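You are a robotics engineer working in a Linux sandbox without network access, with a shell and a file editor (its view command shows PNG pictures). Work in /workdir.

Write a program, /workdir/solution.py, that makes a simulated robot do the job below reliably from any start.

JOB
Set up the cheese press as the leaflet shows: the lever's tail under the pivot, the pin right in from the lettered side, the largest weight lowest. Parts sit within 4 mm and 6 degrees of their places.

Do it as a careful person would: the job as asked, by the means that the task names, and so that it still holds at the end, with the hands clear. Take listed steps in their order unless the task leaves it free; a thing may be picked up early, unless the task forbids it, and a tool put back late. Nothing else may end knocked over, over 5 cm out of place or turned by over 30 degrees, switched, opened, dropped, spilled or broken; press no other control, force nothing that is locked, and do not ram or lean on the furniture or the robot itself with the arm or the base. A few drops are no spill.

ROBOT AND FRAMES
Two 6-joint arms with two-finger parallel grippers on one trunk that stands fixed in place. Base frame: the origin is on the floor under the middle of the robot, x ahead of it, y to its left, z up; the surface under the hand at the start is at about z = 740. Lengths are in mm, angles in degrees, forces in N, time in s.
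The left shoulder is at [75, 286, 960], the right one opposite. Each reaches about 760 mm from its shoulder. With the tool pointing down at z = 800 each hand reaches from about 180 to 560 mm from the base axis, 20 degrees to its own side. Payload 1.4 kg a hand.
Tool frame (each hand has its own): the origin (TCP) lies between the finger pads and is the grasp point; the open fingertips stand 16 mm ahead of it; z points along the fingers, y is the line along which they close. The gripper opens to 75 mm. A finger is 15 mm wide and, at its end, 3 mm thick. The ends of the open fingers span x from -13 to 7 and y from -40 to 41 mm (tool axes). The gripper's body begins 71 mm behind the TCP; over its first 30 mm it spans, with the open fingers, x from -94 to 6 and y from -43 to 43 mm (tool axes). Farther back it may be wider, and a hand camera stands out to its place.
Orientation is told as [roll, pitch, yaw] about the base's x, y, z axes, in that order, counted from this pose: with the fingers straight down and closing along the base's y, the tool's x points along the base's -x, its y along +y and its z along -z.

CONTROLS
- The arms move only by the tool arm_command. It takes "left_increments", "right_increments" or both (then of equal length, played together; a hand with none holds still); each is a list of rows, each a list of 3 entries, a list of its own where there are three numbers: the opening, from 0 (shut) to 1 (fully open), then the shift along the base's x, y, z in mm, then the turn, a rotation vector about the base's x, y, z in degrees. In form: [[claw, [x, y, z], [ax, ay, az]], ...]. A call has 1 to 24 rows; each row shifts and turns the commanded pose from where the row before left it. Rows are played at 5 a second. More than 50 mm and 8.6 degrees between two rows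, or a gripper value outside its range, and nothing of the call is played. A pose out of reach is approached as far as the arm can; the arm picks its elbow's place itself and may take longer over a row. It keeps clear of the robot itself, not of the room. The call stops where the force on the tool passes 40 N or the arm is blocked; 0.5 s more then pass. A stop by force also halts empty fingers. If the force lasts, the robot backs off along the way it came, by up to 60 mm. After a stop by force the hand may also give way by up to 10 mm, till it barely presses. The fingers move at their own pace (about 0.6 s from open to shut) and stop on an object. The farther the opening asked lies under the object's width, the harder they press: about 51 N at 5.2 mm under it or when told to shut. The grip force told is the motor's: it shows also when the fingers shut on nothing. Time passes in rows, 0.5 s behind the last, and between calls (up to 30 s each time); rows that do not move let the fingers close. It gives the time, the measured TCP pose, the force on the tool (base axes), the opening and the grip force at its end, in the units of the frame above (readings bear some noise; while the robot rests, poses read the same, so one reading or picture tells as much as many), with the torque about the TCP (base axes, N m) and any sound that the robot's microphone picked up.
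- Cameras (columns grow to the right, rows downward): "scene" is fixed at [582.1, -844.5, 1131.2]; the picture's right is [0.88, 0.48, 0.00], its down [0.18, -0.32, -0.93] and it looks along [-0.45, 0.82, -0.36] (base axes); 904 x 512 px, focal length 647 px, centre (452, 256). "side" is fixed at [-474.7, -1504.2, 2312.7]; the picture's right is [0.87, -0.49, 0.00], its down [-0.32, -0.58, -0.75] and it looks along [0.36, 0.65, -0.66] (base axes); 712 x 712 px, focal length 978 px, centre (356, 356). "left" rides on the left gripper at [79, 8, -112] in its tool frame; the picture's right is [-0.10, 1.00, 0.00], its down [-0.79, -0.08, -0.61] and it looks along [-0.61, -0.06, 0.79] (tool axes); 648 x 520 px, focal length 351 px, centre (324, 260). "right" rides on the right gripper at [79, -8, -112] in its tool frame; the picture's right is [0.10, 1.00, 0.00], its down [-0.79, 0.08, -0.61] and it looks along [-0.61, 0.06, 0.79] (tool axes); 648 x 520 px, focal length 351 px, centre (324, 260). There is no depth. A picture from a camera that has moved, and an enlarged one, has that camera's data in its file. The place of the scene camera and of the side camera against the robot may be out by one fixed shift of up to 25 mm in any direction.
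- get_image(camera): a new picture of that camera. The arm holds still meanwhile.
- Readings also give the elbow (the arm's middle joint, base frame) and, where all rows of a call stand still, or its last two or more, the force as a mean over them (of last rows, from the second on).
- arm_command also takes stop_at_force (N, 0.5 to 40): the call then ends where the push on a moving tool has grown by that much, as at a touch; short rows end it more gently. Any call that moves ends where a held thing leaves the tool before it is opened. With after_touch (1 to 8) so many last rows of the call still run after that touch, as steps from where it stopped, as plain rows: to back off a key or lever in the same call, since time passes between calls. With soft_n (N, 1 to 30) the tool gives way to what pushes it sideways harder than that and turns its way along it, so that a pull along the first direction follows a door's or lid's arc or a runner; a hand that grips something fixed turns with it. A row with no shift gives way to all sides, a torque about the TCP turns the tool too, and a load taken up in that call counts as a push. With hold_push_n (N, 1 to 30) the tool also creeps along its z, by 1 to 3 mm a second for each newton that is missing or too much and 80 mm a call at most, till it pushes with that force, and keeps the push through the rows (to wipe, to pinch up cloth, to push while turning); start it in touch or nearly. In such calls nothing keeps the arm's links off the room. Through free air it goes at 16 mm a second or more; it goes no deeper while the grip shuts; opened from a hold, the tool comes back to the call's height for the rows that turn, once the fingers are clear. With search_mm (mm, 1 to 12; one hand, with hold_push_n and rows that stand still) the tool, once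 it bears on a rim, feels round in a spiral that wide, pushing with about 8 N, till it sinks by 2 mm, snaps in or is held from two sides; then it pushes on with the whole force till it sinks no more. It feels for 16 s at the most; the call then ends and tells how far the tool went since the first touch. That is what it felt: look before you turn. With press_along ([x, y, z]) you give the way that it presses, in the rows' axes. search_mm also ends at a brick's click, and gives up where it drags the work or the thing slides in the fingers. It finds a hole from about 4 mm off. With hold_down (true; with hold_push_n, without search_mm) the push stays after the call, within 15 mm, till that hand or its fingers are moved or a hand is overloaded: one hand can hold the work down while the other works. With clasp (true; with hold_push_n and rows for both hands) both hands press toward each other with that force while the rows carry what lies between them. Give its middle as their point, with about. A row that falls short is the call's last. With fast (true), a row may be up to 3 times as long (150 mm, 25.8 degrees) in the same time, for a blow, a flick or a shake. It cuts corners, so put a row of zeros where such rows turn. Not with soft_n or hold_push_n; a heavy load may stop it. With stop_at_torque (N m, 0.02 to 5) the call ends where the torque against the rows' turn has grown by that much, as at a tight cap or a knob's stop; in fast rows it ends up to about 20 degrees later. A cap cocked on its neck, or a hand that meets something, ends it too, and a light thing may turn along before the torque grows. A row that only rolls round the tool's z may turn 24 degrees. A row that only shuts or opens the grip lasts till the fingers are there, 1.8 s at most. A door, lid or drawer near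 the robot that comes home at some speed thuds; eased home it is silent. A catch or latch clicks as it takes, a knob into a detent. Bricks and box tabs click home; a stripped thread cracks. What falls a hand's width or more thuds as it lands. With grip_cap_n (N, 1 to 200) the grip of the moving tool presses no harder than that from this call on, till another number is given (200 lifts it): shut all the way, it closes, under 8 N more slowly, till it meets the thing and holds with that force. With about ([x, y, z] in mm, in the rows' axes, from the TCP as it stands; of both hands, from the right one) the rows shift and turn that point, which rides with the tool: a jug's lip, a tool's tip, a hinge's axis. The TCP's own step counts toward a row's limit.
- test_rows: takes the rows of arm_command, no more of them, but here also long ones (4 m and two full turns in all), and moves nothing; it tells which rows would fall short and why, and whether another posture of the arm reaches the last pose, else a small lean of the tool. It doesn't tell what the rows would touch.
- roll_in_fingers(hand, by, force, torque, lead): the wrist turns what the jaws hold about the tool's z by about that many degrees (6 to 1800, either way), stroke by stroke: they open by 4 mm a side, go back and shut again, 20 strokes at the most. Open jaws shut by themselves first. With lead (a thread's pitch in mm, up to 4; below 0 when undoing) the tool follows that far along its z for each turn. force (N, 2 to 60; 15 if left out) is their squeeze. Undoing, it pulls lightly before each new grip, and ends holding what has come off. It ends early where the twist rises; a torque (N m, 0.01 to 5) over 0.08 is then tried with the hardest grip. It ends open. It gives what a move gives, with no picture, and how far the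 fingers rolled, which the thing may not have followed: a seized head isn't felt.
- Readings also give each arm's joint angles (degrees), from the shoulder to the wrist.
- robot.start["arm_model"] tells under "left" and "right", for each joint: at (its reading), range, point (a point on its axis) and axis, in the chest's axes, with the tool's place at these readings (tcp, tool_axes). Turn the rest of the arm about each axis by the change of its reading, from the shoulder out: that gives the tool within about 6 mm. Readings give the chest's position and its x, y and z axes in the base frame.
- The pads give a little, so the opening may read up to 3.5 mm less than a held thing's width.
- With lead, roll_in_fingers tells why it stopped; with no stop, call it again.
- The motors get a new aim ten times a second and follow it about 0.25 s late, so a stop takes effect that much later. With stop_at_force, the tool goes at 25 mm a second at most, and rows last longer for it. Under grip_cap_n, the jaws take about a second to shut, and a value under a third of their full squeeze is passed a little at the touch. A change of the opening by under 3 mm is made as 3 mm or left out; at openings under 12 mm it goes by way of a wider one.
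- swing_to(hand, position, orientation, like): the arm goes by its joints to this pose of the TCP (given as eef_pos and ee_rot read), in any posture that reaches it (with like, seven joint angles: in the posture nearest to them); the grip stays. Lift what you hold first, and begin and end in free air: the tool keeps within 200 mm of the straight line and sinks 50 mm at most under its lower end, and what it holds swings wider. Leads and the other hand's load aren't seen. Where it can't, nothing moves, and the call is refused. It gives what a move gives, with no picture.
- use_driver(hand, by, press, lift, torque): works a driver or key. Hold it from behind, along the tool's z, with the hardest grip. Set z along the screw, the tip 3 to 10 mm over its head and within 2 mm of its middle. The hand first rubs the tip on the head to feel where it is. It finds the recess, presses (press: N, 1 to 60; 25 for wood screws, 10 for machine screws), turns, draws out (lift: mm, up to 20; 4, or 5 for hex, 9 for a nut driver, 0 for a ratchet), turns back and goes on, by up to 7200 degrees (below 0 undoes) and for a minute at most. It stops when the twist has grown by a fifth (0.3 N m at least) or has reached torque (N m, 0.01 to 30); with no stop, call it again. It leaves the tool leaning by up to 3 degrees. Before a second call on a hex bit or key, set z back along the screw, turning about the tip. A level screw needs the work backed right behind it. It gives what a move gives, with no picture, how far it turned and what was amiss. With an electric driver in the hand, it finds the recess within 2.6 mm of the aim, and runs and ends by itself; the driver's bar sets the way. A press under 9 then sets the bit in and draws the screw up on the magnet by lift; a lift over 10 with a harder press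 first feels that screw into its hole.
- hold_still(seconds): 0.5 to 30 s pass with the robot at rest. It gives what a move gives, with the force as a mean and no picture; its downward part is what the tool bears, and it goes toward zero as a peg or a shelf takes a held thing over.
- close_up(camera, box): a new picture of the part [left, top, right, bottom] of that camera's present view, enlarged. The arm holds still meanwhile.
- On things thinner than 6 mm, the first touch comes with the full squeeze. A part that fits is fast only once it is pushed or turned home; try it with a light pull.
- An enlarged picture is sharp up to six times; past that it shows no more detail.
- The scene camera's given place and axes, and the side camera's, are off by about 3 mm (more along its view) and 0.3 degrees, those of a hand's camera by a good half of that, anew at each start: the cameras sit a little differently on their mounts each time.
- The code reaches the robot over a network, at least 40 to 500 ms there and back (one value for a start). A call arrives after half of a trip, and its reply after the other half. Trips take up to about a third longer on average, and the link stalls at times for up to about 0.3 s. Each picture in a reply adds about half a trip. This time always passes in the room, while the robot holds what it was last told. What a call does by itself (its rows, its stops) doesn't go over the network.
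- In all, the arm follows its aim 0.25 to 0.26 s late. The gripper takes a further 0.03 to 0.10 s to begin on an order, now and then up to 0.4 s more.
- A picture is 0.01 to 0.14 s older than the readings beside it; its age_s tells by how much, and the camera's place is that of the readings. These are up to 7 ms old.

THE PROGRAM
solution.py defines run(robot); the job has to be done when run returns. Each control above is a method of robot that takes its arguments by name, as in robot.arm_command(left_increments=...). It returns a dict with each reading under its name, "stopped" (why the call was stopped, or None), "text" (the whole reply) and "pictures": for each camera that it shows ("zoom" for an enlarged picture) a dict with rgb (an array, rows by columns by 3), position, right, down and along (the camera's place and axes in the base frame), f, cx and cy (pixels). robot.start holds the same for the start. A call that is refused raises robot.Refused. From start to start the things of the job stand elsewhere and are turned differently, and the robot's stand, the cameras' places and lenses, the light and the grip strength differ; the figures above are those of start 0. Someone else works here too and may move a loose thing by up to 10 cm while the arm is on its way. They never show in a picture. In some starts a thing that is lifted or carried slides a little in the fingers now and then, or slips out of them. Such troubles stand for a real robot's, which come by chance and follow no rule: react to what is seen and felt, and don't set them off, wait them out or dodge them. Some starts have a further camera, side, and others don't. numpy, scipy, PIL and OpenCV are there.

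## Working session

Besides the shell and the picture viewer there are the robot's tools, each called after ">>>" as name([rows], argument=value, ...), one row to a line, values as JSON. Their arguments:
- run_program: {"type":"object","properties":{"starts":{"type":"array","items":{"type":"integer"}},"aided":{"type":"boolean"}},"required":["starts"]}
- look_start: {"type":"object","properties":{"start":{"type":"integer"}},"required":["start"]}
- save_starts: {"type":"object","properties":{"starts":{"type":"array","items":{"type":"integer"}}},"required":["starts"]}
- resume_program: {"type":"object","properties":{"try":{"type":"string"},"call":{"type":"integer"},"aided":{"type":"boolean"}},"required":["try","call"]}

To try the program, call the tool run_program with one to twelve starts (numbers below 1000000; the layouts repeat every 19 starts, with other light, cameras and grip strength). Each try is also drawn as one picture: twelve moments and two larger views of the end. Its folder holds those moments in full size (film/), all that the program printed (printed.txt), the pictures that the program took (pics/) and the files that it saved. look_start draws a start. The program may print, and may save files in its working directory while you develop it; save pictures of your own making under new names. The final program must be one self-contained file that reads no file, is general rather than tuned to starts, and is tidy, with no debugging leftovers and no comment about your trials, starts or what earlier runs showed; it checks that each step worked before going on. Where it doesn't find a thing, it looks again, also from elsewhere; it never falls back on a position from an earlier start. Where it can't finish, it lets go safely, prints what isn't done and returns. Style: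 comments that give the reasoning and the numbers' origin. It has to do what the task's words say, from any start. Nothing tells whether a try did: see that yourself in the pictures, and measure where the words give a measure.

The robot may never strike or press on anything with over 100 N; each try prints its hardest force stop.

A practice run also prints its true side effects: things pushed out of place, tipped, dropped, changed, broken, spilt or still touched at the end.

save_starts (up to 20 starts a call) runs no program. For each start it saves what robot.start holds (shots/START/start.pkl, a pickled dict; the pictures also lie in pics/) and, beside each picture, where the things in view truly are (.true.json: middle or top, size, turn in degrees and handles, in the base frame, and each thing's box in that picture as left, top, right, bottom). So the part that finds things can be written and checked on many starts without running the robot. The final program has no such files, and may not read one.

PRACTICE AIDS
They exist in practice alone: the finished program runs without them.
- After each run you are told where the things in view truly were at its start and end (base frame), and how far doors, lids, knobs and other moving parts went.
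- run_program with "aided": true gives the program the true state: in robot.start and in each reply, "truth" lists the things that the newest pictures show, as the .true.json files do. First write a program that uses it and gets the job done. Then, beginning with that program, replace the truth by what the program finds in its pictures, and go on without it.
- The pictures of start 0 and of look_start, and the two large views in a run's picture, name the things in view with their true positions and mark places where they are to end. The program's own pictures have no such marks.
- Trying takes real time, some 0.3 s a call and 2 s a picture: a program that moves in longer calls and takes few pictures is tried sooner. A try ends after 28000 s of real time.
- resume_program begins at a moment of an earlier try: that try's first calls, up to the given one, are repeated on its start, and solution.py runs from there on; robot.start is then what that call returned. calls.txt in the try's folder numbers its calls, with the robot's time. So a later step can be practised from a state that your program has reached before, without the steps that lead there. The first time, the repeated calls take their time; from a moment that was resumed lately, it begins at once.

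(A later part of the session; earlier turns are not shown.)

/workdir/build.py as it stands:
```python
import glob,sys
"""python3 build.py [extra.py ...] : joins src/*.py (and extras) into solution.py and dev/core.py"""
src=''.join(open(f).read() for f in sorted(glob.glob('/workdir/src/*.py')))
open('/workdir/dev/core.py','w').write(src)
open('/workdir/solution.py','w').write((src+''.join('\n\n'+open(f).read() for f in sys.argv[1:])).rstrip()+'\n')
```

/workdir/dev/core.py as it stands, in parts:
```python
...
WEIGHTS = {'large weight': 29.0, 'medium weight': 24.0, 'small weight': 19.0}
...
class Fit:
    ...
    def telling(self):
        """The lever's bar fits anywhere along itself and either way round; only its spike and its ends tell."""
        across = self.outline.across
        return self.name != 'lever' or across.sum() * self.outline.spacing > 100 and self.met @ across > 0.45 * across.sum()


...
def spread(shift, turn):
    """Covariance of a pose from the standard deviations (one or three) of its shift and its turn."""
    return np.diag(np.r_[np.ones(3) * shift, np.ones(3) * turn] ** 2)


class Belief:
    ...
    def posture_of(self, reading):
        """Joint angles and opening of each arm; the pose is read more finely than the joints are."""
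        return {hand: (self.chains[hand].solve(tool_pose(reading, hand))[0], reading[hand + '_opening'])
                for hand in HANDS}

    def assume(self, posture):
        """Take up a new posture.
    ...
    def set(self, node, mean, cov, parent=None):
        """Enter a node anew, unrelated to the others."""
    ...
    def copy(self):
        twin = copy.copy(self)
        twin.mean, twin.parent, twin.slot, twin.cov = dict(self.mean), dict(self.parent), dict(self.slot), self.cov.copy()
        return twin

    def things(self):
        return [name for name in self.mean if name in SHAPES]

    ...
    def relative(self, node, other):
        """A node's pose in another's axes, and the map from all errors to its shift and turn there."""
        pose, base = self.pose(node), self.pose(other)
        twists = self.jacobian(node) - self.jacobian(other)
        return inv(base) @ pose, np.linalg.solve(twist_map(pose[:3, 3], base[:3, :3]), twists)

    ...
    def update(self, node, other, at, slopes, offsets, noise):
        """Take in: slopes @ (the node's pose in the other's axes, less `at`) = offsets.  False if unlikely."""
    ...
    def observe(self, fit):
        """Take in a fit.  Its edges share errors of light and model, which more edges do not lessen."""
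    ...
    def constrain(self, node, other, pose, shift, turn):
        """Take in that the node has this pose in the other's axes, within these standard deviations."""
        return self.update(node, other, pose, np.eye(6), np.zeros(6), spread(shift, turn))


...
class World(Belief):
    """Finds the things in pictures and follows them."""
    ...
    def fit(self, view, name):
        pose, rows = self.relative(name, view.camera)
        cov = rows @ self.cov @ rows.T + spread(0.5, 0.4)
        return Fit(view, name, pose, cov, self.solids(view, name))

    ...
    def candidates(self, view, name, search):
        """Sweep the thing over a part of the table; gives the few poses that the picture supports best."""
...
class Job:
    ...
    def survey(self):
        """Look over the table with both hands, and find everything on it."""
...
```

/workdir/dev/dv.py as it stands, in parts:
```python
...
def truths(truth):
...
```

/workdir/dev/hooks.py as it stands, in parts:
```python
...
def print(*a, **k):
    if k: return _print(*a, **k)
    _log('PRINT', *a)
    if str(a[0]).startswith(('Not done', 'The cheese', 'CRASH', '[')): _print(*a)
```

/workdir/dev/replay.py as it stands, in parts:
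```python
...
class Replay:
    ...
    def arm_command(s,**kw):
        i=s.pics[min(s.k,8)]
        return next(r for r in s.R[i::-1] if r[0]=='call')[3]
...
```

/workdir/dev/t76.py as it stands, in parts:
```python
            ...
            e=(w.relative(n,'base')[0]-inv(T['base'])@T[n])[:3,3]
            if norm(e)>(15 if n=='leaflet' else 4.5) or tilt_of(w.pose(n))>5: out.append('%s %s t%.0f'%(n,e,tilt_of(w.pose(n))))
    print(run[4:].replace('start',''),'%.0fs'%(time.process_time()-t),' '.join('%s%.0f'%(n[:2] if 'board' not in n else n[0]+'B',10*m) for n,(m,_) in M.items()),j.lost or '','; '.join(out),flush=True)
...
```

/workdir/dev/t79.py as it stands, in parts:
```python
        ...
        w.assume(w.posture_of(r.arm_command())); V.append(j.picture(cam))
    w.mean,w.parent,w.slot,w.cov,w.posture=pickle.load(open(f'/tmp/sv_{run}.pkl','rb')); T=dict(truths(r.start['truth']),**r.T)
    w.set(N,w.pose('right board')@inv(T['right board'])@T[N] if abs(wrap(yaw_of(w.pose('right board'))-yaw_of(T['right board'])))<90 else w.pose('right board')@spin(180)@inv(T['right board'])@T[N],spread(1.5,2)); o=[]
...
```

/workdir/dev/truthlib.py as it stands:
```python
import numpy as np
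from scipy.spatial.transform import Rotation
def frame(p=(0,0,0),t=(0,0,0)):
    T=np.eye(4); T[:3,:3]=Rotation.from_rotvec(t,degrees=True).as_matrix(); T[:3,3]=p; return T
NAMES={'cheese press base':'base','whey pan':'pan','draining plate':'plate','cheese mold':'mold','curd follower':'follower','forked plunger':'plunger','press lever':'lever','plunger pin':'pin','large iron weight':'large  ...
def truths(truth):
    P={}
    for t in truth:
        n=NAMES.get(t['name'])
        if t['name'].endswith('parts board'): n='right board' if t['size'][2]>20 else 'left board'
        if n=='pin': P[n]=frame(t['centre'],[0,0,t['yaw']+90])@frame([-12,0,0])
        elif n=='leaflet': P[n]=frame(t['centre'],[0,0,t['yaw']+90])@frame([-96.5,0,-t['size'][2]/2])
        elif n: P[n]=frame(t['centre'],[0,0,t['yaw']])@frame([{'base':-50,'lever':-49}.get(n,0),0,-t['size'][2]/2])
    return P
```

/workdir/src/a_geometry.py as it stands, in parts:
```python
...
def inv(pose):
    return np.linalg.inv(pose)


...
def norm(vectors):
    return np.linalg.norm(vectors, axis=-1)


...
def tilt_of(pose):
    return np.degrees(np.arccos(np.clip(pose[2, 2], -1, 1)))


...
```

```bash
cd /workdir/dev; cat replay.py; cat hooks.py; cat > t80.py <<'EOF'
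"""t80.py RUN...: dump all candidates of all finds of the survey with their fits in every view -> /tmp/cand_RUN.pkl"""
from replay import *
def find(self,name,views,searches,least=0.0,sweeps=None):
    posture=self.posture; best=None; winner=None; rec=[]
    small=name in (*WEIGHTS,'pin','plunger','holder')
    others=views+([ALL[8]] if small else [])
    for si,search in enumerate(searches):
      for view in views:
        if best and least > self.SURE * (2 if search is winner else 1): break
        self.assume(view.posture)
        poses, step = self.candidates(view, name, search)
        for pose in poses:
            twin, (height, tilt) = self.copy(), search.doubt
            twin.set(name, pose, spread([100, 100, height], [tilt, tilt, 8]))
            twin.constrain(name, view.camera, twin.relative(name, view.camera)[0], [step, step, 3 * step], 90)
            F=[]; merit=0
            for k,v in enumerate([view]+[o for o in others if o is not view]):
                twin.assume(v.posture); fit=twin.fit(v,name)
                taken=fit.quality>self.GOOD and fit.share>(0.15 if k else 0.3) and (k or fit.telling()) and twin.observe(fit)
                F.append((ALL.index(v),fit.quality,fit.share,fit.length,bool(taken),getattr(fit,'colour',0)))
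                if taken and v in views: merit+=(fit.quality-self.GOOD)*fit.share
                if not k and not taken: break
            if F[0][4]: rec.append((si,twin.pose(name),F))
            if merit > least * (1.4 if best and search is not winner else 1): best, least, winner = twin, merit, search
    if best: vars(self).update(vars(best))
    self.assume(posture); D[name]=rec
    return best is not None
World.find=find
op=Job.picture
def picture(s,c): v=op(s,c); ALL.append(v); return v
Job.picture=picture
for run in sys.argv[1:]:
    D={}; ALL=[]
    r=Replay(run); j=Job(r); j.go_to=lambda hand,*a,**k: j.world.assume(j.world.posture_of(r.arm_command())); j.park=lambda h: j.world.assume(j.world.posture_of(r.arm_command()))
    t=time.process_time(); j.survey(); w=j.world; out=[]
    T=dict(truths(r.start['truth']),**r.T)
    for n in w.things():
        if n in T and n!='base':
            e=(w.relative(n,'base')[0]-inv(T['base'])@T[n])[:3,3]
            if norm(e)>(15 if n=='leaflet' else 4.5) or tilt_of(w.pose(n))>5: out.append('%s %s t%.0f'%(n,e,tilt_of(w.pose(n))))
    print(run[4:].replace('start',''),'%.0fs'%(time.process_time()-t),j.lost or '','; '.join(out),flush=True)
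    pickle.dump((D,T,{n:w.pose(n) for n in w.things()}),open(f'/tmp/cand_{run}.pkl','wb'))
    pickle.dump((w.mean,w.parent,w.slot,w.cov,w.posture),open(f'/tmp/sv_{run}.pkl','wb'))
EOF
cd /workdir; python3 build.py dev/hooks.py; cd dev; cat res.txt; L=($(cat surveys.txt)); export OMP_NUM_THREADS=1
nohup python3 t80.py ${L[@]:0:19} > /tmp/t80a.log 2>&1 &
nohup python3 t80.py ${L[@]:19} > /tmp/t80b.log 2>&1 &
sleep 150; cat /tmp/t80?.log
```

```text
"""replay.py RUN_startN : offline survey from the recorded replies (timing, memory, accuracy)"""
from dv import *
import resource
np.set_printoptions(suppress=True,precision=1,linewidth=200)
class Replay:
    class Refused(Exception): pass
    def __init__(s,run):
        s.R=[]
        with open(f'/workdir/runs/{run}/rec.pkl','rb') as f:
            while sum(r[0]=='pic' for r in s.R)<9: s.R.append(pickle.load(f))
        s.start=s.R[0][1]; s.pics=[i for i,r in enumerate(s.R) if r[0]=='pic']; s.k=0
    def arm_command(s,**kw):
        i=s.pics[min(s.k,8)]
        return next(r for r in s.R[i::-1] if r[0]=='call')[3]
    def get_image(s,camera):
        r=s.R[s.pics[s.k]]; s.k+=1; p=dict(r[3]); p['rgb']=cv2.imdecode(p['rgb'],-1); s.T=r[4]
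        return {'pictures':{camera:p}}
if __name__=='__main__':
    r=Replay(sys.argv[1]); j=Job(r); j.go_to=lambda hand,*a,**k: j.world.assume(j.world.posture_of(r.arm_command())); j.park=lambda h: j.world.assume(j.world.posture_of(r.arm_command()))
    t=time.process_time(); j.survey(); w=j.world
    print('cpu %.0f s'%(time.process_time()-t),'peak MB',resource.getrusage(resource.RUSAGE_SELF).ru_maxrss//1024,'lost',j.lost)
    for n in w.things():
        if n in r.T and n!='base': print(n,(w.relative(n,'base')[0]-inv(r.T['base'])@r.T[n])[:3,3],end='; ')
# ---- development hooks (not part of the final program)
import pickle as _pk, time as _tm, sys as _sy
_sy.path.insert(0, '/workdir/dev')
from truthlib import truths as _truths
np.set_printoptions(suppress=True, precision=1, linewidth=200)
_LIMIT, _SECONDS = 260, 5000
_LOG = open('log.txt', 'w'); _REC = open('rec.pkl', 'wb'); _T0 = _tm.time(); _S = {'t': 0, 'n': 0, 'truth': {}, 'pic': None, 'calls': 0}
def _log(*a): print('%4.0f %5.1f c%d' % (_tm.time() - _T0, _S['t'], _S['calls']), *a, file=_LOG, flush=True)
def _rec(*a): _pk.dump(a, _REC); _REC.flush()
class _Robot:
    def __init__(s, r, start=None): s.r = r; s.start = start or r.start; s.Refused = r.Refused; _rec('start', {k: v for k, v in s.start.items()})
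    def __getattr__(s, k):
        def call(**kw):
            rep = getattr(s.r, k)(**kw); _S['t'] = rep.get('t', _S['t']); _S['calls'] += 1
            if 'truth' in rep: _S['truth'].update(_truths(rep['truth']))
            if rep.get('pictures'):
                p = dict(list(rep['pictures'].values())[0]); p['rgb'] = cv2.imencode('.png', p['rgb'])[1]; _S['n'] += 1
                _rec('pic', _S['n'], kw, p, dict(_S['truth']))
            else:
                _rec('call', k, kw, {a: b for a, b in rep.items() if a not in ('pictures', 'truth')})
                if rep['stopped'] or any('out of reach' in a for a in rep): _log('STOP', rep['stopped'], [(a, rep[a]) for a in rep if 'reach' in a or 'eef_pos' in a or 'wrist_force' in a])
            _S['rep'] = rep if not rep.get('pictures') else _S.get('rep')
            return rep
        return call
def _state(w): return {k: getattr(w, k) for k in ('mean', 'parent', 'slot', 'cov', 'posture')}
def _wrap(cls, name, before=None, after=None):
    f = getattr(cls, name)
    def g(s, *a, **k):
        x = before(s, *a, **k) if before else None
        try: r = f(s, *a, **k)
        except Failure as e: _log('FAIL in', name, e); raise
        if after: after(s, r, x, *a, **k)
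        return r
    setattr(cls, name, g)
def _short(n): return n.split()[0][:5] + ('B' if 'board' in n else '')
def _fits(r): return ' '.join(f"{_short(n)}:{f.quality:.2f}{'' if f.taken else '!'}" for n, f in r.items())
_wrap(Job, 'look', lambda s, *a: _rec('state', _S['n'] + 1, _state(s.world), a), lambda s, r, x, *a: _log('look#%d' % _S['n'], s.hand[0], _fits(r)))
_wrap(Job, 'zoom', lambda s, *a: _rec('state', _S['n'] + 1, _state(s.world), a), lambda s, r, x, *a: _log('zoom#%d' % _S['n'], a[0][0], _fits(r)))
_wrap(Job, 'glance', None, lambda s, r, x, n: _log('   glanced', _vs(s, n)))
_wrap(Job, 'seen', None, lambda s, r, x, fits, n, *a: None if n in fits and fits[n].taken else _log('   wide', n, '%.1f' % np.sqrt(a[0][0, 0] if a else 36), r))
def _vs(s, name):
    T = _S['truth']
    if name not in T or 'base' not in T or 'base' not in s.world.mean: return ''
    t, e = (inv(T['base']) @ T[name])[:3, 3] - [0, 0, .5], s.world.relative(name, 'base')[0][:3, 3]
    return 'true %s est-true %s' % (t, e - t)
def _after_step(s, r, x, name, stop, **k):
    _S['steps'] = _S.get('steps', 0) + 1
    if _S['steps'] > _LIMIT or _tm.time() - _T0 > _SECONDS: raise SystemError('dev limit')
    _log('   step', 'b' if 'least' in k else 'T' if stop.tight else 'f', 'was', x[:3], 'miss', s.miss(name, stop), 'ex %.1f' % s.excess(name, stop), 'lead', s.lead, _vs(s, name), 'F', _S['rep'].get(s.hand + '_wrist_force'))
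_wrap(Job, 'step', lambda s, name, stop, **k: s.miss(name, stop), _after_step)
_wrap(Arm, 'grip', None, lambda s, r, x, o: _log(' grip', o, '->', r))
_wrap(Planner, 'choose', None, lambda s, p, x, n, *a, **k: _log('PLAN', n, p.hand, 'cost %.1f' % p.cost, 'home' if p.home else 'down %s' % p.pose[:3, 3], 'pad', apply(p.grip.pose, PAD), 'lean %.0f' % np.degrees(np.arcsin(-p.grip.pose[2, 0]))))
_wrap(Planner, 'way', None, None)
_wrap(World, 'find', None, lambda s, r, x, n, *a, **k: _log('find', n, r, (s.pose(n)[:3, 3], 'tilt %.0f' % tilt_of(s.pose(n))) if r else '', _S['truth'][n][:3, 3] if n in _S['truth'] else ''))
_wrap(Job, 'take', lambda s, n, **k: _log('== take', n), None)
_wrap(Job, 'locate', lambda s, n, **k: _log('== locate', n), None)
_wrap(Job, 'back_off', None, None)
_wrap(Job, 'push_on', lambda s, n: _log('== push', n, s.station(n)), lambda s, r, x, n: _log('   LEFT', n, _vs(s, n)))
_wrap(Job, 'retreat', lambda s, n, r, *a: _log('   retreat', *a), None)
_wrap(Job, 'undone', None, lambda s, r, x: [_log('FINAL', n, _vs(s, n)) for n in s.done] + [_log('UNDONE', r)])
_wrap(Job, 'bring', lambda s, n, **k: _log('== bring', n), lambda s, r, x, n, **k: _log('   LEFT', n, _vs(s, n)))
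_wrap(Job, 'accept', lambda s, n: _log('   HOME', n, _vs(s, n), 'turn', rotvec(s.world.relative(n, 'base')[0])), None)
_run = run
def run(robot):
    try: _run(_Robot(robot))
    except Exception:
        import traceback; _log('CRASH', traceback.format_exc()); print('CRASH')
    finally: _log('END')

def _restore(robot):
    """dev only: rebuild the Job from an earlier try's record (dev/res.txt lists: run call)"""
    def records(run):
        out = []
        with open(f'/workdir/runs/{run}/rec.pkl', 'rb') as f:
            while True:
                try: out.append(_pk.load(f))
                except (EOFError, _pk.UnpicklingError): return out
    best = None
    for line in open('/workdir/dev/res.txt'):
        run, call = line.split()[:2]; call = int(call); R = records(run); start = R[0][1]
        n = start.get('_calls', 0); state = rep = None; T = {}; pics = start.get('_pics', 0)
        for r in R:
            if r[0] in ('call', 'pic'):
                if n == call: break
                n += 1
                if r[0] == 'call': rep = r[3]
                else: T = r[4]; pics = r[1]
            if r[0] == 'state': state = r[2]
        if state is None: state = next(r[2] for r in R if r[0] == 'state')
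        rests = start.get('_rests') or {k: next(r[2] for r in R if r[0] == 'state')['mean'][k] for k in RESTS}
        d = abs(rep['t'] - robot.start.get('t', rep['t'])) + sum(norm(np.subtract(rep[k], robot.start[k])) for k in ('left_eef_pos', 'right_eef_pos'))
        if best is None or d < best[0]: best = d, run, call, start, state, rep, T, pics, rests, line.split()[2:]
    d, run, call, start, state, rep, T, pics, rests, words = best
    now = robot.start; start = dict(start, _calls=call, _pics=pics, _rests=rests); _S.update(calls=call, n=pics, truth=dict(T), rep=rep)
    job = Job(_Robot(robot, start)); w = job.world; job.planner.fixtures += [(RESTS[k], p) for k, p in rests.items()]; vars(w).update(copy.deepcopy(state)); w.assume(w.posture_of(now))
    job.done = list(ORDER[:[n.split()[0] for n in ORDER].index(words[0])])
    for name in job.done: w.attach(name, SUPPORTS[name])
    job.hand = max(HANDS, key=lambda h: norm(w.pose(h)[:3, 3] - job.lookout(h, *job.PARKING)[:3, 3])); job.parked = HANDS.keys() - {job.hand}
    for h in HANDS: job.arms[h].opening = now[h + '_opening']
    _log('RESUMED', run, call, 'mismatch %.1f' % d, job.hand, job.done)
    return job
def run(robot):
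    try:
        if 'arm_model' in robot.start and robot.start['t'] < 1: _run(_Robot(robot))
        else: _go(_restore(robot))
    except Exception:
        import traceback; _log('CRASH', traceback.format_exc()); print('CRASH')
    finally: _log('END')
def _go(job): job.work(); job.withdraw(); print(job.undone())
_fault = fault
def fault(world, name):
    r = _fault(world, name)
    if 0.8 < r < 8:
        stop = route_home(world, name)[-1]; pose = inv(stop.pose @ frame((stop.slack @ abs(stop.out) - 1.3) * stop.out)) @ world.pose(name)
        _log('   fault', name, '%.2f' % r, apply(pose, stop.point) - stop.point, rotvec(pose))
    return r
_print = print
def print(*a, **k):
    if k: return _print(*a, **k)
    _log('PRINT', *a)
    if str(a[0]).startswith(('Not done', 'The cheese', 'CRASH', '[')): _print(*a)
017_start9 275 pin
017_start7 264 pin
017_start4 305 pin
017_start5 415 pin
017_start5 197 lever
017_start9 212 lever
0 73s  small weight [-2.  -2.8  0.2] t32
37 100s  large weight [-0.9 -4.8 -0.6] t1
```

>>> run_program(starts=[209,211,212,214,215,217,218,219,220,221,224,227], aided=true)

```text
start 209: the program ran to its end; ended at 1445 s after 842 calls; force stops 0; side effects: none; picture: runs/026_start209/film.png
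truly, at the start (base frame, mm): cheese press base middle [330.0, -42.0, 832.0], turned -87.0 degrees; whey pan middle [222.0, 231.0, 759.0], turned -88.0 degrees; draining plate middle [376.0, 237.0, 760.0], turned -88.0 degrees; cheese mold middle [213.0, -296.0, 784.0], turned -32.0 degrees; curd follower middle [335.0, -305.0, 768.0], turned -90.0 degrees; forked plunger middle [420.0, -305.0, 788.0], turned -90.0 degrees; press lever middle [292.0, 349.0, 787.0], turned 2.0 degrees; plunger pin middle [207.0, -417.0, 759.0], turned -90.0 degrees; large iron weight middle [285.0, -417.0, 757.0], turned -90.0 degrees; medium iron weight middle [355.0, -417.0, 757.0], turned -90.0 degrees; small iron weight middle [459.0, -382.0, 756.0], turned 131.0 degrees; cheese press parts board middle [305.0, -355.0, 752.0], turned -90.0 degrees; cheese press parts board middle [295.0, 264.0, 749.0], turned -88.0 degrees; cheese press leaflet middle [581.0, -13.0, 873.0], turned -90.0 degrees; blue t-shirt middle [485.0, -616.0, 768.0], its own corners (two of the hem, then the upper outer ends) [[422.0, -598.0, 742.0], [451.0, -685.0, 742.0], [481.0, -712.0, 741.0], [441.0, -534.0, 741.0]], the middle of its top edge [585.0, -637.0, 742.0], 20% lying open
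truly, at the end (base frame, mm): cheese press base middle [330.0, -42.0, 832.0], turned -87.0 degrees; whey pan middle [328.0, 9.0, 771.0], turned -132.0 degrees; draining plate middle [329.0, 10.0, 776.0], turned -73.0 degrees; cheese mold middle [329.0, 11.0, 805.0], turned -112.0 degrees; curd follower middle [328.0, 11.0, 833.0], turned 136.0 degrees; forked plunger middle [328.0, 11.0, 865.0], turned 93.0 degrees; press lever middle [330.0, -41.0, 913.0], turned -87.0 degrees; plunger pin middle [322.0, 9.0, 889.0], turned -88.0 degrees; large iron weight middle [336.0, -162.0, 907.0], turned -177.0 degrees; medium iron weight middle [335.0, -161.0, 921.0], turned -74.0 degrees; small iron weight middle [335.0, -162.0, 935.0], turned -116.0 degrees; cheese press parts board middle [305.0, -355.0, 752.0], turned -90.0 degrees; cheese press parts board middle [296.0, 264.0, 749.0], turned -88.0 degrees; blue t-shirt middle [485.0, -616.0, 768.0], its own corners (two of the hem, then the upper outer ends) [[422.0, -598.0, 742.0], [451.0, -685.0, 742.0], [481.0, -712.0, 741.0], [441.0, -534.0, 741.0]], the middle of its top edge [585.0, -637.0, 742.0], 20% lying open
The cheese press is set up.

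start 211: the program ran to its end; ended at 813 s after 321 calls; force stops 0; side effects: none; picture: runs/026_start211/film.png
truly, at the start (base frame, mm): cheese press base middle [506.0, -51.0, 832.0], turned -88.0 degrees; whey pan middle [419.0, 237.0, 759.0], turned -92.0 degrees; draining plate middle [574.0, 232.0, 760.0], turned -92.0 degrees; cheese mold middle [391.0, -301.0, 784.0], turned 35.0 degrees; curd follower middle [551.0, -282.0, 768.0], turned 108.0 degrees; forked plunger middle [650.0, -343.0, 788.0], turned -26.0 degrees; press lever middle [497.0, 350.0, 787.0], turned -2.0 degrees; plunger pin middle [407.0, -417.0, 759.0], turned -90.0 degrees; large iron weight middle [485.0, -417.0, 757.0], turned -90.0 degrees; medium iron weight middle [555.0, -417.0, 757.0], turned -90.0 degrees; small iron weight middle [644.0, -435.0, 757.0], turned 148.0 degrees; cheese press parts board middle [495.0, 265.0, 749.0], turned -92.0 degrees; cheese press parts board middle [505.0, -355.0, 752.0], turned -90.0 degrees
truly, at the end (base frame, mm): cheese press base middle [506.0, -51.0, 832.0], turned -88.0 degrees; whey pan middle [504.0, -1.0, 771.0], turned 149.0 degrees; draining plate middle [504.0, -2.0, 776.0], turned -58.0 degrees; cheese mold middle [505.0, -2.0, 805.0], turned 59.0 degrees; curd follower middle [505.0, -2.0, 834.0], turned 105.0 degrees; forked plunger middle [505.0, -2.0, 866.0], turned 92.0 degrees; press lever middle [450.0, 188.0, 758.0], turned -129.0 degrees; plunger pin middle [407.0, -417.0, 759.0], turned -90.0 degrees; large iron weight middle [485.0, -417.0, 757.0], turned -90.0 degrees; medium iron weight middle [555.0, -417.0, 757.0], turned -90.0 degrees; small iron weight middle [644.0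, -435.0, 757.0], turned 148.0 degrees; cheese press parts board middle [505.0, -355.0, 752.0], turned -90.0 degrees; cheese press parts board middle [495.0, 265.0, 749.0], turned -92.0 degrees
Not done: lever, pin, large weight, medium weight, small weight

start 212: the program ran to its end; ended at 1002 s after 573 calls; force stops 0; side effects: none; picture: runs/026_start212/film.png
truly, at the start (base frame, mm): cheese press base middle [491.0, -71.0, 832.0], turned -5.0 degrees; whey pan middle [386.0, 211.0, 759.0], turned -57.0 degrees; draining plate middle [551.0, 215.0, 760.0], turned -90.0 degrees; cheese mold middle [403.0, -307.0, 784.0], turned -177.0 degrees; curd follower middle [535.0, -305.0, 768.0], turned -90.0 degrees; forked plunger middle [620.0, -305.0, 788.0], turned -90.0 degrees; press lever middle [471.0, 331.0, 787.0], turned 0.0 degrees; plunger pin middle [407.0, -417.0, 759.0], turned -90.0 degrees; large iron weight middle [485.0, -417.0, 757.0], turned -90.0 degrees; medium iron weight middle [555.0, -417.0, 757.0], turned -90.0 degrees; small iron weight middle [632.0, -361.0, 757.0], turned 32.0 degrees; cheese press parts board middle [471.0, 246.0, 749.0], turned -90.0 degrees; cheese press parts board middle [505.0, -355.0, 752.0], turned -90.0 degrees
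truly, at the end (base frame, mm): cheese press base middle [491.0, -71.0, 832.0], turned -5.0 degrees; whey pan middle [442.0, -66.0, 771.0], turned -125.0 degrees; draining plate middle [442.0, -66.0, 776.0], turned -142.0 degrees; cheese mold middle [441.0, -66.0, 805.0], turned -82.0 degrees; curd follower middle [442.0, -66.0, 834.0], turned -49.0 degrees; forked plunger middle [443.0, -66.0, 865.0], turned -6.0 degrees; press lever middle [491.0, -71.0, 913.0], turned -5.0 degrees; plunger pin middle [442.0, -72.0, 889.0], turned -9.0 degrees; large iron weight middle [611.0, -82.0, 907.0], turned -125.0 degrees; medium iron weight middle [611.0, -81.0, 921.0], turned -126.0 degrees; small iron weight middle [611.0, -82.0, 935.0], turned 11.0 degrees; cheese press parts board middle [505.0, -355.0, 752.0], turned -90.0 degrees; cheese press parts board middle [471.0, 246.0, 749.0], turned -90.0 degrees
The cheese press is set up.

start 214: the program ran to its end; ended at 1425 s after 769 calls; force stops 0; side effects: none; picture: runs/026_start214/film.png
truly, at the start (base frame, mm): cheese press base middle [446.0, 40.0, 832.0], turned -1.0 degrees; whey pan middle [371.0, 383.0, 759.0], turned -93.0 degrees; draining plate middle [504.0, 275.0, 757.0], turned 174.0 degrees; cheese mold middle [325.0, -166.0, 784.0], turned -12.0 degrees; curd follower middle [485.0, -155.0, 768.0], turned -90.0 degrees; forked plunger middle [570.0, -155.0, 788.0], turned -90.0 degrees; press lever middle [451.0, 494.0, 787.0], turned -3.0 degrees; plunger pin middle [357.0, -267.0, 759.0], turned -90.0 degrees; large iron weight middle [435.0, -267.0, 757.0], turned -90.0 degrees; medium iron weight middle [505.0, -267.0, 757.0], turned -90.0 degrees; small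 iron weight middle [584.0, -277.0, 757.0], turned -49.0 degrees; cheese press parts board middle [455.0, -205.0, 752.0], turned -90.0 degrees; cheese press parts board middle [448.0, 409.0, 749.0], turned -93.0 degrees; blue t-shirt middle [635.0, -466.0, 768.0], its own corners (two of the hem, then the upper outer ends) [[572.0, -448.0, 742.0], [601.0, -535.0, 742.0], [631.0, -562.0, 741.0], [591.0, -383.0, 741.0]], the middle of its top edge [735.0, -487.0, 742.0], 20% lying open
truly, at the end (base frame, mm): cheese press base middle [446.0, 40.0, 832.0], turned -1.0 degrees; whey pan middle [396.0, 41.0, 771.0], turned 55.0 degrees; draining plate middle [396.0, 40.0, 776.0], turned 110.0 degrees; cheese mold middle [396.0, 40.0, 805.0], turned 17.0 degrees; curd follower middle [396.0, 39.0, 834.0], turned -74.0 degrees; forked plunger middle [396.0, 39.0, 865.0], turned 0.0 degrees; press lever middle [446.0, 39.0, 913.0], turned 0.0 degrees; plunger pin middle [396.0, 33.0, 889.0], turned -4.0 degrees; large iron weight middle [566.0, 38.0, 907.0], turned -150.0 degrees; medium iron weight middle [566.0, 38.0, 921.0], turned -150.0 degrees; small iron weight middle [567.0, 38.0, 935.0], turned -92.0 degrees; cheese press parts board middle [448.0, 409.0, 749.0], turned -93.0 degrees; cheese press parts board middle [455.0, -205.0, 752.0], turned -90.0 degrees; blue t-shirt middle [635.0, -466.0, 768.0], its own corners (two of the hem, then the upper outer ends) [[572.0, -448.0, 742.0], [601.0, -535.0, 742.0], [631.0, -562.0, 741.0], [591.0, -383.0, 741.0]], the middle of its top edge [735.0, -487.0, 742.0], 20% lying open
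The cheese press is set up.

start 215: the program ran to its end; ended at 1259 s after 635 calls; force stops 0; side effects: none; picture: runs/026_start215/film.png
truly, at the start (base frame, mm): cheese press base middle [437.0, 53.0, 832.0], turned -169.0 degrees; whey pan middle [369.0, 321.0, 759.0], turned -71.0 degrees; draining plate middle [523.0, 290.0, 760.0], turned 1.0 degrees; cheese mold middle [370.0, -210.0, 784.0], turned -90.0 degrees; curd follower middle [484.0, -188.0, 768.0], turned -111.0 degrees; forked plunger middle [570.0, -205.0, 788.0], turned -90.0 degrees; press lever middle [426.0, 454.0, 787.0], turned 5.0 degrees; plunger pin middle [357.0, -317.0, 759.0], turned -90.0 degrees; large iron weight middle [435.0, -317.0, 757.0], turned -90.0 degrees; medium iron weight middle [505.0, -317.0, 757.0], turned -90.0 degrees; small iron weight middle [594.0, -329.0, 757.0], turned -177.0 degrees; cheese press parts board middle [455.0, -255.0, 752.0], turned -90.0 degrees; cheese press parts board middle [434.0, 369.0, 749.0], turned -85.0 degrees
truly, at the end (base frame, mm): cheese press base middle [437.0, 53.0, 832.0], turned -169.0 degrees; whey pan middle [486.0, 63.0, 771.0], turned -76.0 degrees; draining plate middle [487.0, 62.0, 776.0], turned 58.0 degrees; cheese mold middle [488.0, 63.0, 805.0], turned -64.0 degrees; curd follower middle [487.0, 63.0, 833.0], turned -23.0 degrees; forked plunger middle [486.0, 62.0, 865.0], turned -169.0 degrees; press lever middle [437.0, 53.0, 913.0], turned -169.0 degrees; plunger pin middle [484.0, 68.0, 889.0], turned -170.0 degrees; large iron weight middle [318.0, 31.0, 907.0], turned -94.0 degrees; medium iron weight middle [318.0, 31.0, 921.0], turned -53.0 degrees; small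 iron weight middle [317.0, 31.0, 935.0], turned -106.0 degrees; cheese press parts board middle [434.0, 369.0, 749.0], turned -85.0 degrees; cheese press parts board middle [455.0, -255.0, 752.0], turned -90.0 degrees; blue t-shirt middle [635.0, -516.0, 768.0], its own corners (two of the hem, then the upper outer ends) [[572.0, -498.0, 742.0], [601.0, -585.0, 742.0], [631.0, -612.0, 741.0], [591.0, -434.0, 741.0]], the middle of its top edge [735.0, -537.0, 742.0], 20% lying open
The cheese press is set up.

start 217: the program ran to its end; ended at 906 s after 538 calls; force stops 0; side effects: none; picture: runs/026_start217/film.png
truly, at the start (base frame, mm): cheese press base middle [384.0, -50.0, 832.0], turned -90.0 degrees; whey pan middle [267.0, 232.0, 759.0], turned -85.0 degrees; draining plate middle [422.0, 245.0, 760.0], turned -85.0 degrees; cheese mold middle [238.0, -304.0, 784.0], turned -137.0 degrees; curd follower middle [385.0, -305.0, 768.0], turned -90.0 degrees; forked plunger middle [482.0, -355.0, 788.0], turned -55.0 degrees; press lever middle [331.0, 353.0, 787.0], turned 5.0 degrees; plunger pin middle [257.0, -417.0, 759.0], turned -90.0 degrees; large iron weight middle [335.0, -417.0, 757.0], turned -90.0 degrees; medium iron weight middle [405.0, -417.0, 757.0], turned -90.0 degrees; small iron weight middle [478.0, -432.0, 757.0], turned 165.0 degrees; cheese press parts board middle [355.0, -355.0, 752.0], turned -90.0 degrees; cheese press parts board middle [339.0, 268.0, 749.0], turned -85.0 degrees; blue t-shirt middle [535.0, -616.0, 768.0], its own corners (two of the hem, then the upper outer ends) [[472.0, -598.0, 742.0], [501.0, -685.0, 742.0], [531.0, -712.0, 741.0], [491.0, -534.0, 741.0]], the middle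 of its top edge [635.0, -637.0, 742.0], 20% lying open; cheese press leaflet middle [629.0, -38.0, 873.0], turned -93.0 degrees
truly, at the end (base frame, mm): cheese press base middle [286.0, -53.0, 832.0], turned -85.0 degrees; whey pan middle [282.0, -3.0, 771.0], turned -94.0 degrees; draining plate middle [282.0, -3.0, 776.0], turned -51.0 degrees; cheese mold middle [283.0, -3.0, 805.0], turned 162.0 degrees; curd follower middle [282.0, -2.0, 833.0], turned -177.0 degrees; forked plunger middle [282.0, -3.0, 865.0], turned 95.0 degrees; press lever middle [286.0, -53.0, 913.0], turned -85.0 degrees; plunger pin middle [277.0, -4.0, 889.0], turned -84.0 degrees; large iron weight middle [296.0, -174.0, 907.0], turned -8.0 degrees; medium iron weight middle [296.0, -174.0, 921.0], turned -39.0 degrees; small iron weight middle [296.0, -174.0, 935.0], turned -144.0 degrees; cheese press parts board middle [355.0, -355.0, 752.0], turned -90.0 degrees; cheese press parts board middle [340.0, 268.0, 749.0], turned -85.0 degrees; blue t-shirt middle [535.0, -616.0, 768.0], its own corners (two of the hem, then the upper outer ends) [[472.0, -598.0, 742.0], [501.0, -685.0, 742.0], [531.0, -712.0, 741.0], [491.0, -534.0, 741.0]], the middle of its top edge [635.0, -637.0, 742.0], 20% lying open
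The cheese press is set up.

start 218: the program ran to its end; ended at 916 s after 511 calls; force stops 0; side effects: none; picture: runs/026_start218/film.png
truly, at the start (base frame, mm): cheese press base middle [430.0, -44.0, 832.0], turned -87.0 degrees; whey pan middle [322.0, 238.0, 759.0], turned -91.0 degrees; draining plate middle [477.0, 236.0, 760.0], turned -91.0 degrees; cheese mold middle [320.0, -310.0, 784.0], turned -90.0 degrees; curd follower middle [435.0, -305.0, 768.0], turned -90.0 degrees; forked plunger middle [529.0, -335.0, 788.0], turned 19.0 degrees; press lever middle [398.0, 352.0, 787.0], turned -1.0 degrees; plunger pin middle [307.0, -417.0, 759.0], turned -90.0 degrees; large iron weight middle [385.0, -417.0, 757.0], turned -90.0 degrees; medium iron weight middle [457.0, -404.0, 757.0], turned 77.0 degrees; small iron weight middle [528.0, -413.0, 757.0], turned -94.0 degrees; cheese press parts board middle [405.0, -355.0, 752.0], turned -90.0 degrees; cheese press parts board middle [398.0, 267.0, 749.0], turned -91.0 degrees; cheese press leaflet middle [684.0, -80.0, 873.0], turned -95.0 degrees
truly, at the end (base frame, mm): cheese press base middle [430.0, -44.0, 832.0], turned -87.0 degrees; whey pan middle [426.0, 5.0, 771.0], turned -58.0 degrees; draining plate middle [427.0, 5.0, 776.0], turned 167.0 degrees; cheese mold middle [428.0, 6.0, 805.0], turned 49.0 degrees; curd follower middle [427.0, 5.0, 834.0], turned -72.0 degrees; forked plunger middle [427.0, 5.0, 865.0], turned 93.0 degrees; press lever middle [430.0, -45.0, 913.0], turned -87.0 degrees; plunger pin middle [421.0, 4.0, 889.0], turned -86.0 degrees; large iron weight middle [437.0, -165.0, 907.0], turned -132.0 degrees; medium iron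 weight middle [437.0, -165.0, 921.0], turned 110.0 degrees; small iron weight middle [437.0, -165.0, 935.0], turned -152.0 degrees; cheese press parts board middle [405.0, -355.0, 752.0], turned -90.0 degrees; cheese press parts board middle [398.0, 267.0, 749.0], turned -91.0 degrees; blue t-shirt middle [585.0, -616.0, 768.0], its own corners (two of the hem, then the upper outer ends) [[522.0, -598.0, 742.0], [551.0, -685.0, 742.0], [581.0, -712.0, 741.0], [541.0, -533.0, 741.0]], the middle of its top edge [685.0, -637.0, 742.0], 20% lying open
The cheese press is set up.

start 219: the program ran to its end; ended at 811 s after 500 calls; force stops 0; side effects: none; picture: runs/026_start219/film.png
truly, at the start (base frame, mm): cheese press base middle [437.0, 97.0, 832.0], turned 5.0 degrees; whey pan middle [362.0, 285.0, 759.0], turned -90.0 degrees; draining plate middle [518.0, 327.0, 760.0], turned -85.0 degrees; cheese mold middle [333.0, -193.0, 784.0], turned -60.0 degrees; curd follower middle [485.0, -205.0, 768.0], turned -90.0 degrees; forked plunger middle [570.0, -205.0, 788.0], turned -90.0 degrees; press lever middle [428.0, 435.0, 787.0], turned 5.0 degrees; plunger pin middle [357.0, -317.0, 759.0], turned -90.0 degrees; large iron weight middle [435.0, -317.0, 757.0], turned -90.0 degrees; medium iron weight middle [505.0, -317.0, 757.0], turned -90.0 degrees; small iron weight middle [595.0, -269.0, 757.0], turned 168.0 degrees; cheese press parts board middle [436.0, 351.0, 749.0], turned -85.0 degrees; cheese press parts board middle [455.0, -255.0, 752.0], turned -90.0 degrees; blue t-shirt middle [635.0, -516.0, 768.0], its own corners (two of the hem, then the upper outer ends) [[572.0, -498.0, 742.0], [601.0, -585.0,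 742.0], [631.0, -612.0, 741.0], [591.0, -434.0, 741.0]], the middle of its top edge [735.0, -537.0, 742.0], 20% lying open
truly, at the end (base frame, mm): cheese press base middle [437.0, 97.0, 832.0], turned 5.0 degrees; whey pan middle [388.0, 91.0, 771.0], turned -82.0 degrees; draining plate middle [388.0, 93.0, 776.0], turned 39.0 degrees; cheese mold middle [389.0, 93.0, 805.0], turned -30.0 degrees; curd follower middle [388.0, 92.0, 834.0], turned -9.0 degrees; forked plunger middle [389.0, 92.0, 865.0], turned 5.0 degrees; press lever middle [439.0, 96.0, 913.0], turned 5.0 degrees; plunger pin middle [390.0, 86.0, 889.0], turned 1.0 degrees; large iron weight middle [559.0, 107.0, 907.0], turned -115.0 degrees; medium iron weight middle [559.0, 106.0, 921.0], turned -83.0 degrees; small iron weight middle [559.0, 106.0, 935.0], turned 159.0 degrees; cheese press parts board middle [436.0, 351.0, 749.0], turned -85.0 degrees; cheese press parts board middle [455.0, -255.0, 752.0], turned -90.0 degrees; blue t-shirt middle [635.0, -516.0, 768.0], its own corners (two of the hem, then the upper outer ends) [[572.0, -498.0, 742.0], [601.0, -585.0, 742.0], [631.0, -612.0, 741.0], [591.0, -434.0, 741.0]], the middle of its top edge [735.0, -537.0, 742.0], 20% lying open
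The cheese press is set up.

start 220: the program ran to its end; ended at 1242 s after 756 calls; force stops 0; side effects: none; picture: runs/026_start220/film.png
truly, at the start (base frame, mm): cheese press base middle [385.0, -98.0, 832.0], turned -178.0 degrees; whey pan middle [300.0, 162.0, 759.0], turned -18.0 degrees; draining plate middle [457.0, 193.0, 760.0], turned -91.0 degrees; cheese mold middle [296.0, -289.0, 784.0], turned 139.0 degrees; curd follower middle [435.0, -305.0, 768.0], turned -90.0 degrees; forked plunger middle [545.0, -354.0, 788.0], turned 57.0 degrees; press lever middle [377.0, 309.0, 787.0], turned -1.0 degrees; plunger pin middle [307.0, -417.0, 759.0], turned -90.0 degrees; large iron weight middle [385.0, -417.0, 757.0], turned -90.0 degrees; medium iron weight middle [455.0, -417.0, 757.0], turned -90.0 degrees; small iron weight middle [548.0, -417.0, 757.0], turned -93.0 degrees; cheese press parts board middle [377.0, 224.0, 749.0], turned -91.0 degrees; cheese press parts board middle [405.0, -355.0, 752.0], turned -90.0 degrees; cheese press leaflet middle [688.0, -23.0, 873.0], turned -92.0 degrees; blue t-shirt middle [585.0, -616.0, 768.0], its own corners (two of the hem, then the upper outer ends) [[522.0, -598.0, 742.0], [551.0, -685.0, 742.0], [581.0, -712.0, 741.0], [541.0, -533.0, 741.0]], the middle of its top edge [685.0, -637.0, 742.0], 20% lying open
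truly, at the end (base frame, mm): cheese press base middle [385.0, -98.0, 832.0], turned -178.0 degrees; whey pan middle [436.0, -96.0, 771.0], turned -90.0 degrees; draining plate middle [436.0, -96.0, 776.0], turned -159.0 degrees; cheese mold middle [437.0, -95.0, 805.0], turned -108.0 degrees; curd follower middle [436.0, -96.0, 833.0], turned 109.0 degrees; forked plunger middle [436.0, -96.0, 865.0], turned 3.0 degrees; press lever middle [385.0, -98.0, 913.0], turned -178.0 degrees; plunger pin middle [434.0, -90.0, 889.0], turned -178.0 degrees; large iron weight middle [265.0, -103.0, 907.0], turned -147.0 degrees; medium iron weight middle [264.0, -103.0, 921.0], turned -162.0 degrees; small iron weight middle [264.0, -103.0, 935.0], turned -33.0 degrees; cheese press parts board middle [405.0, -355.0, 752.0], turned -90.0 degrees; cheese press parts board middle [377.0, 224.0, 749.0], turned -91.0 degrees; blue t-shirt middle [585.0, -616.0, 768.0], its own corners (two of the hem, then the upper outer ends) [[522.0, -598.0, 742.0], [551.0, -685.0, 742.0], [581.0, -712.0, 741.0], [541.0, -533.0, 741.0]], the middle of its top edge [685.0, -637.0, 742.0], 20% lying open
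The cheese press is set up.

start 221: the program ran to its end; ended at 1047 s after 610 calls; force stops 0; side effects: none; picture: runs/026_start221/film.png
truly, at the start (base frame, mm): cheese press base middle [528.0, 50.0, 832.0], turned -87.0 degrees; whey pan middle [416.0, 322.0, 759.0], turned -89.0 degrees; draining plate middle [571.0, 325.0, 760.0], turned -89.0 degrees; cheese mold middle [389.0, -215.0, 784.0], turned 19.0 degrees; curd follower middle [535.0, -205.0, 768.0], turned -90.0 degrees; forked plunger middle [628.0, -234.0, 788.0], turned -104.0 degrees; press lever middle [488.0, 438.0, 787.0], turned 1.0 degrees; plunger pin middle [407.0, -317.0, 759.0], turned -90.0 degrees; large iron weight middle [485.0, -317.0, 757.0], turned -90.0 degrees; medium iron weight middle [555.0, -317.0, 757.0], turned -90.0 degrees; small iron weight middle [615.0, -317.0, 757.0], turned -90.0 degrees; cheese press parts board middle [491.0, 353.0, 749.0], turned -89.0 degrees; cheese press parts board middle [505.0, -255.0, 752.0], turned -90.0 degrees
truly, at the end (base frame, mm): cheese press base middle [528.0, 50.0, 832.0], turned -87.0 degrees; whey pan middle [525.0, 99.0, 771.0], turned -57.0 degrees; draining plate middle [526.0, 100.0, 776.0], turned -130.0 degrees; cheese mold middle [526.0, 101.0, 805.0], turned 86.0 degrees; curd follower middle [525.0, 102.0, 833.0], turned -67.0 degrees; forked plunger middle [525.0, 101.0, 865.0], turned -86.0 degrees; press lever middle [527.0, 50.0, 913.0], turned -87.0 degrees; plunger pin middle [519.0, 99.0, 889.0], turned -85.0 degrees; large iron weight middle [535.0, -71.0, 907.0], turned 20.0 degrees; medium iron weight middle [534.0, -71.0, 921.0], turned -12.0 degrees; small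 iron weight middle [534.0, -71.0, 935.0], turned -58.0 degrees; cheese press parts board middle [491.0, 353.0, 749.0], turned -89.0 degrees; cheese press parts board middle [505.0, -255.0, 752.0], turned -90.0 degrees
The cheese press is set up.

start 224: the program ran to its end; ended at 960 s after 605 calls; force stops 0; side effects: none; picture: runs/026_start224/film.png
truly, at the start (base frame, mm): cheese press base middle [528.0, -115.0, 832.0], turned -90.0 degrees; whey pan middle [415.0, 179.0, 759.0], turned -88.0 degrees; draining plate middle [571.0, 160.0, 760.0], turned -19.0 degrees; cheese mold middle [420.0, -360.0, 784.0], turned -90.0 degrees; curd follower middle [535.0, -355.0, 768.0], turned -90.0 degrees; forked plunger middle [620.0, -355.0, 788.0], turned -90.0 degrees; press lever middle [486.0, 296.0, 787.0], turned 2.0 degrees; plunger pin middle [407.0, -467.0, 759.0], turned -90.0 degrees; large iron weight middle [485.0, -467.0, 757.0], turned -90.0 degrees; medium iron weight middle [555.0, -467.0, 757.0], turned -90.0 degrees; small iron weight middle [615.0, -425.0, 757.0], turned 165.0 degrees; cheese press parts board middle [489.0, 211.0, 749.0], turned -88.0 degrees; cheese press parts board middle [505.0, -405.0, 752.0], turned -90.0 degrees
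truly, at the end (base frame, mm): cheese press base middle [528.0, -115.0, 832.0], turned -90.0 degrees; whey pan middle [527.0, -65.0, 771.0], turned -72.0 degrees; draining plate middle [528.0, -65.0, 776.0], turned -3.0 degrees; cheese mold middle [529.0, -64.0, 805.0], turned -59.0 degrees; curd follower middle [528.0, -63.0, 833.0], turned -75.0 degrees; forked plunger middle [528.0, -64.0, 865.0], turned -89.0 degrees; press lever middle [528.0, -115.0, 913.0], turned -90.0 degrees; plunger pin middle [522.0, -65.0, 889.0], turned -90.0 degrees; large iron weight middle [529.0, -236.0, 907.0], turned -15.0 degrees; medium iron weight middle [529.0, -236.0, 921.0], turned -15.0 degrees; small iron weight middle [528.0, -236.0, 935.0], turned 106.0 degrees; cheese press parts board middle [505.0, -405.0, 752.0], turned -90.0 degrees; cheese press parts board middle [489.0, 211.0, 749.0], turned -88.0 degrees
The cheese press is set up.

start 227: the program ran to its end; ended at 1183 s after 520 calls; force stops 0; side effects: none; picture: runs/026_start227/film.png
truly, at the start (base frame, mm): cheese press base middle [344.0, 97.0, 832.0], turned -100.0 degrees; whey pan middle [250.0, 365.0, 759.0], turned 1.0 degrees; draining plate middle [410.0, 364.0, 760.0], turned 14.0 degrees; cheese mold middle [270.0, -160.0, 784.0], turned -90.0 degrees; curd follower middle [385.0, -155.0, 768.0], turned -90.0 degrees; forked plunger middle [479.0, -211.0, 788.0], turned 149.0 degrees; press lever middle [354.0, 490.0, 787.0], turned 0.0 degrees; plunger pin middle [257.0, -267.0, 759.0], turned -90.0 degrees; large iron weight middle [335.0, -267.0, 757.0], turned -90.0 degrees; medium iron weight middle [433.0, -282.0, 757.0], turned 105.0 degrees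; small iron weight middle [496.0, -273.0, 757.0], turned -88.0 degrees; cheese press parts board middle [355.0, -205.0, 752.0], turned -90.0 degrees; cheese press parts board middle [355.0, 405.0, 749.0], turned -90.0 degrees; cheese press leaflet middle [638.0, 65.0, 873.0], turned -86.0 degrees
truly, at the end (base frame, mm): cheese press base middle [344.0, 97.0, 832.0], turned -100.0 degrees; whey pan middle [352.0, 146.0, 771.0], turned 139.0 degrees; draining plate middle [352.0, 146.0, 776.0], turned -86.0 degrees; cheese mold middle [353.0, 146.0, 805.0], turned 171.0 degrees; curd follower middle [353.0, 147.0, 833.0], turned -54.0 degrees; forked plunger middle [353.0, 147.0, 865.0], turned -100.0 degrees; press lever middle [345.0, 97.0, 913.0], turned -100.0 degrees; plunger pin middle [347.0, 146.0, 889.0], turned -100.0 degrees; large iron weight middle [325.0, -21.0, 907.0], turned -84.0 degrees; medium iron weight middle [324.0, -21.0, 921.0], turned 114.0 degrees; small iron weight middle [324.0, -23.0, 935.0], turned -171.0 degrees; cheese press parts board middle [355.0, 405.0, 749.0], turned -90.0 degrees; cheese press parts board middle [355.0, -205.0, 752.0], turned -90.0 degrees; blue t-shirt middle [535.0, -466.0, 768.0], its own corners (two of the hem, then the upper outer ends) [[472.0, -448.0, 742.0], [501.0, -535.0, 742.0], [531.0, -562.0, 741.0], [491.0, -384.0, 741.0]], the middle of its top edge [635.0, -487.0, 742.0], 20% lying open
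The cheese press is set up.
```

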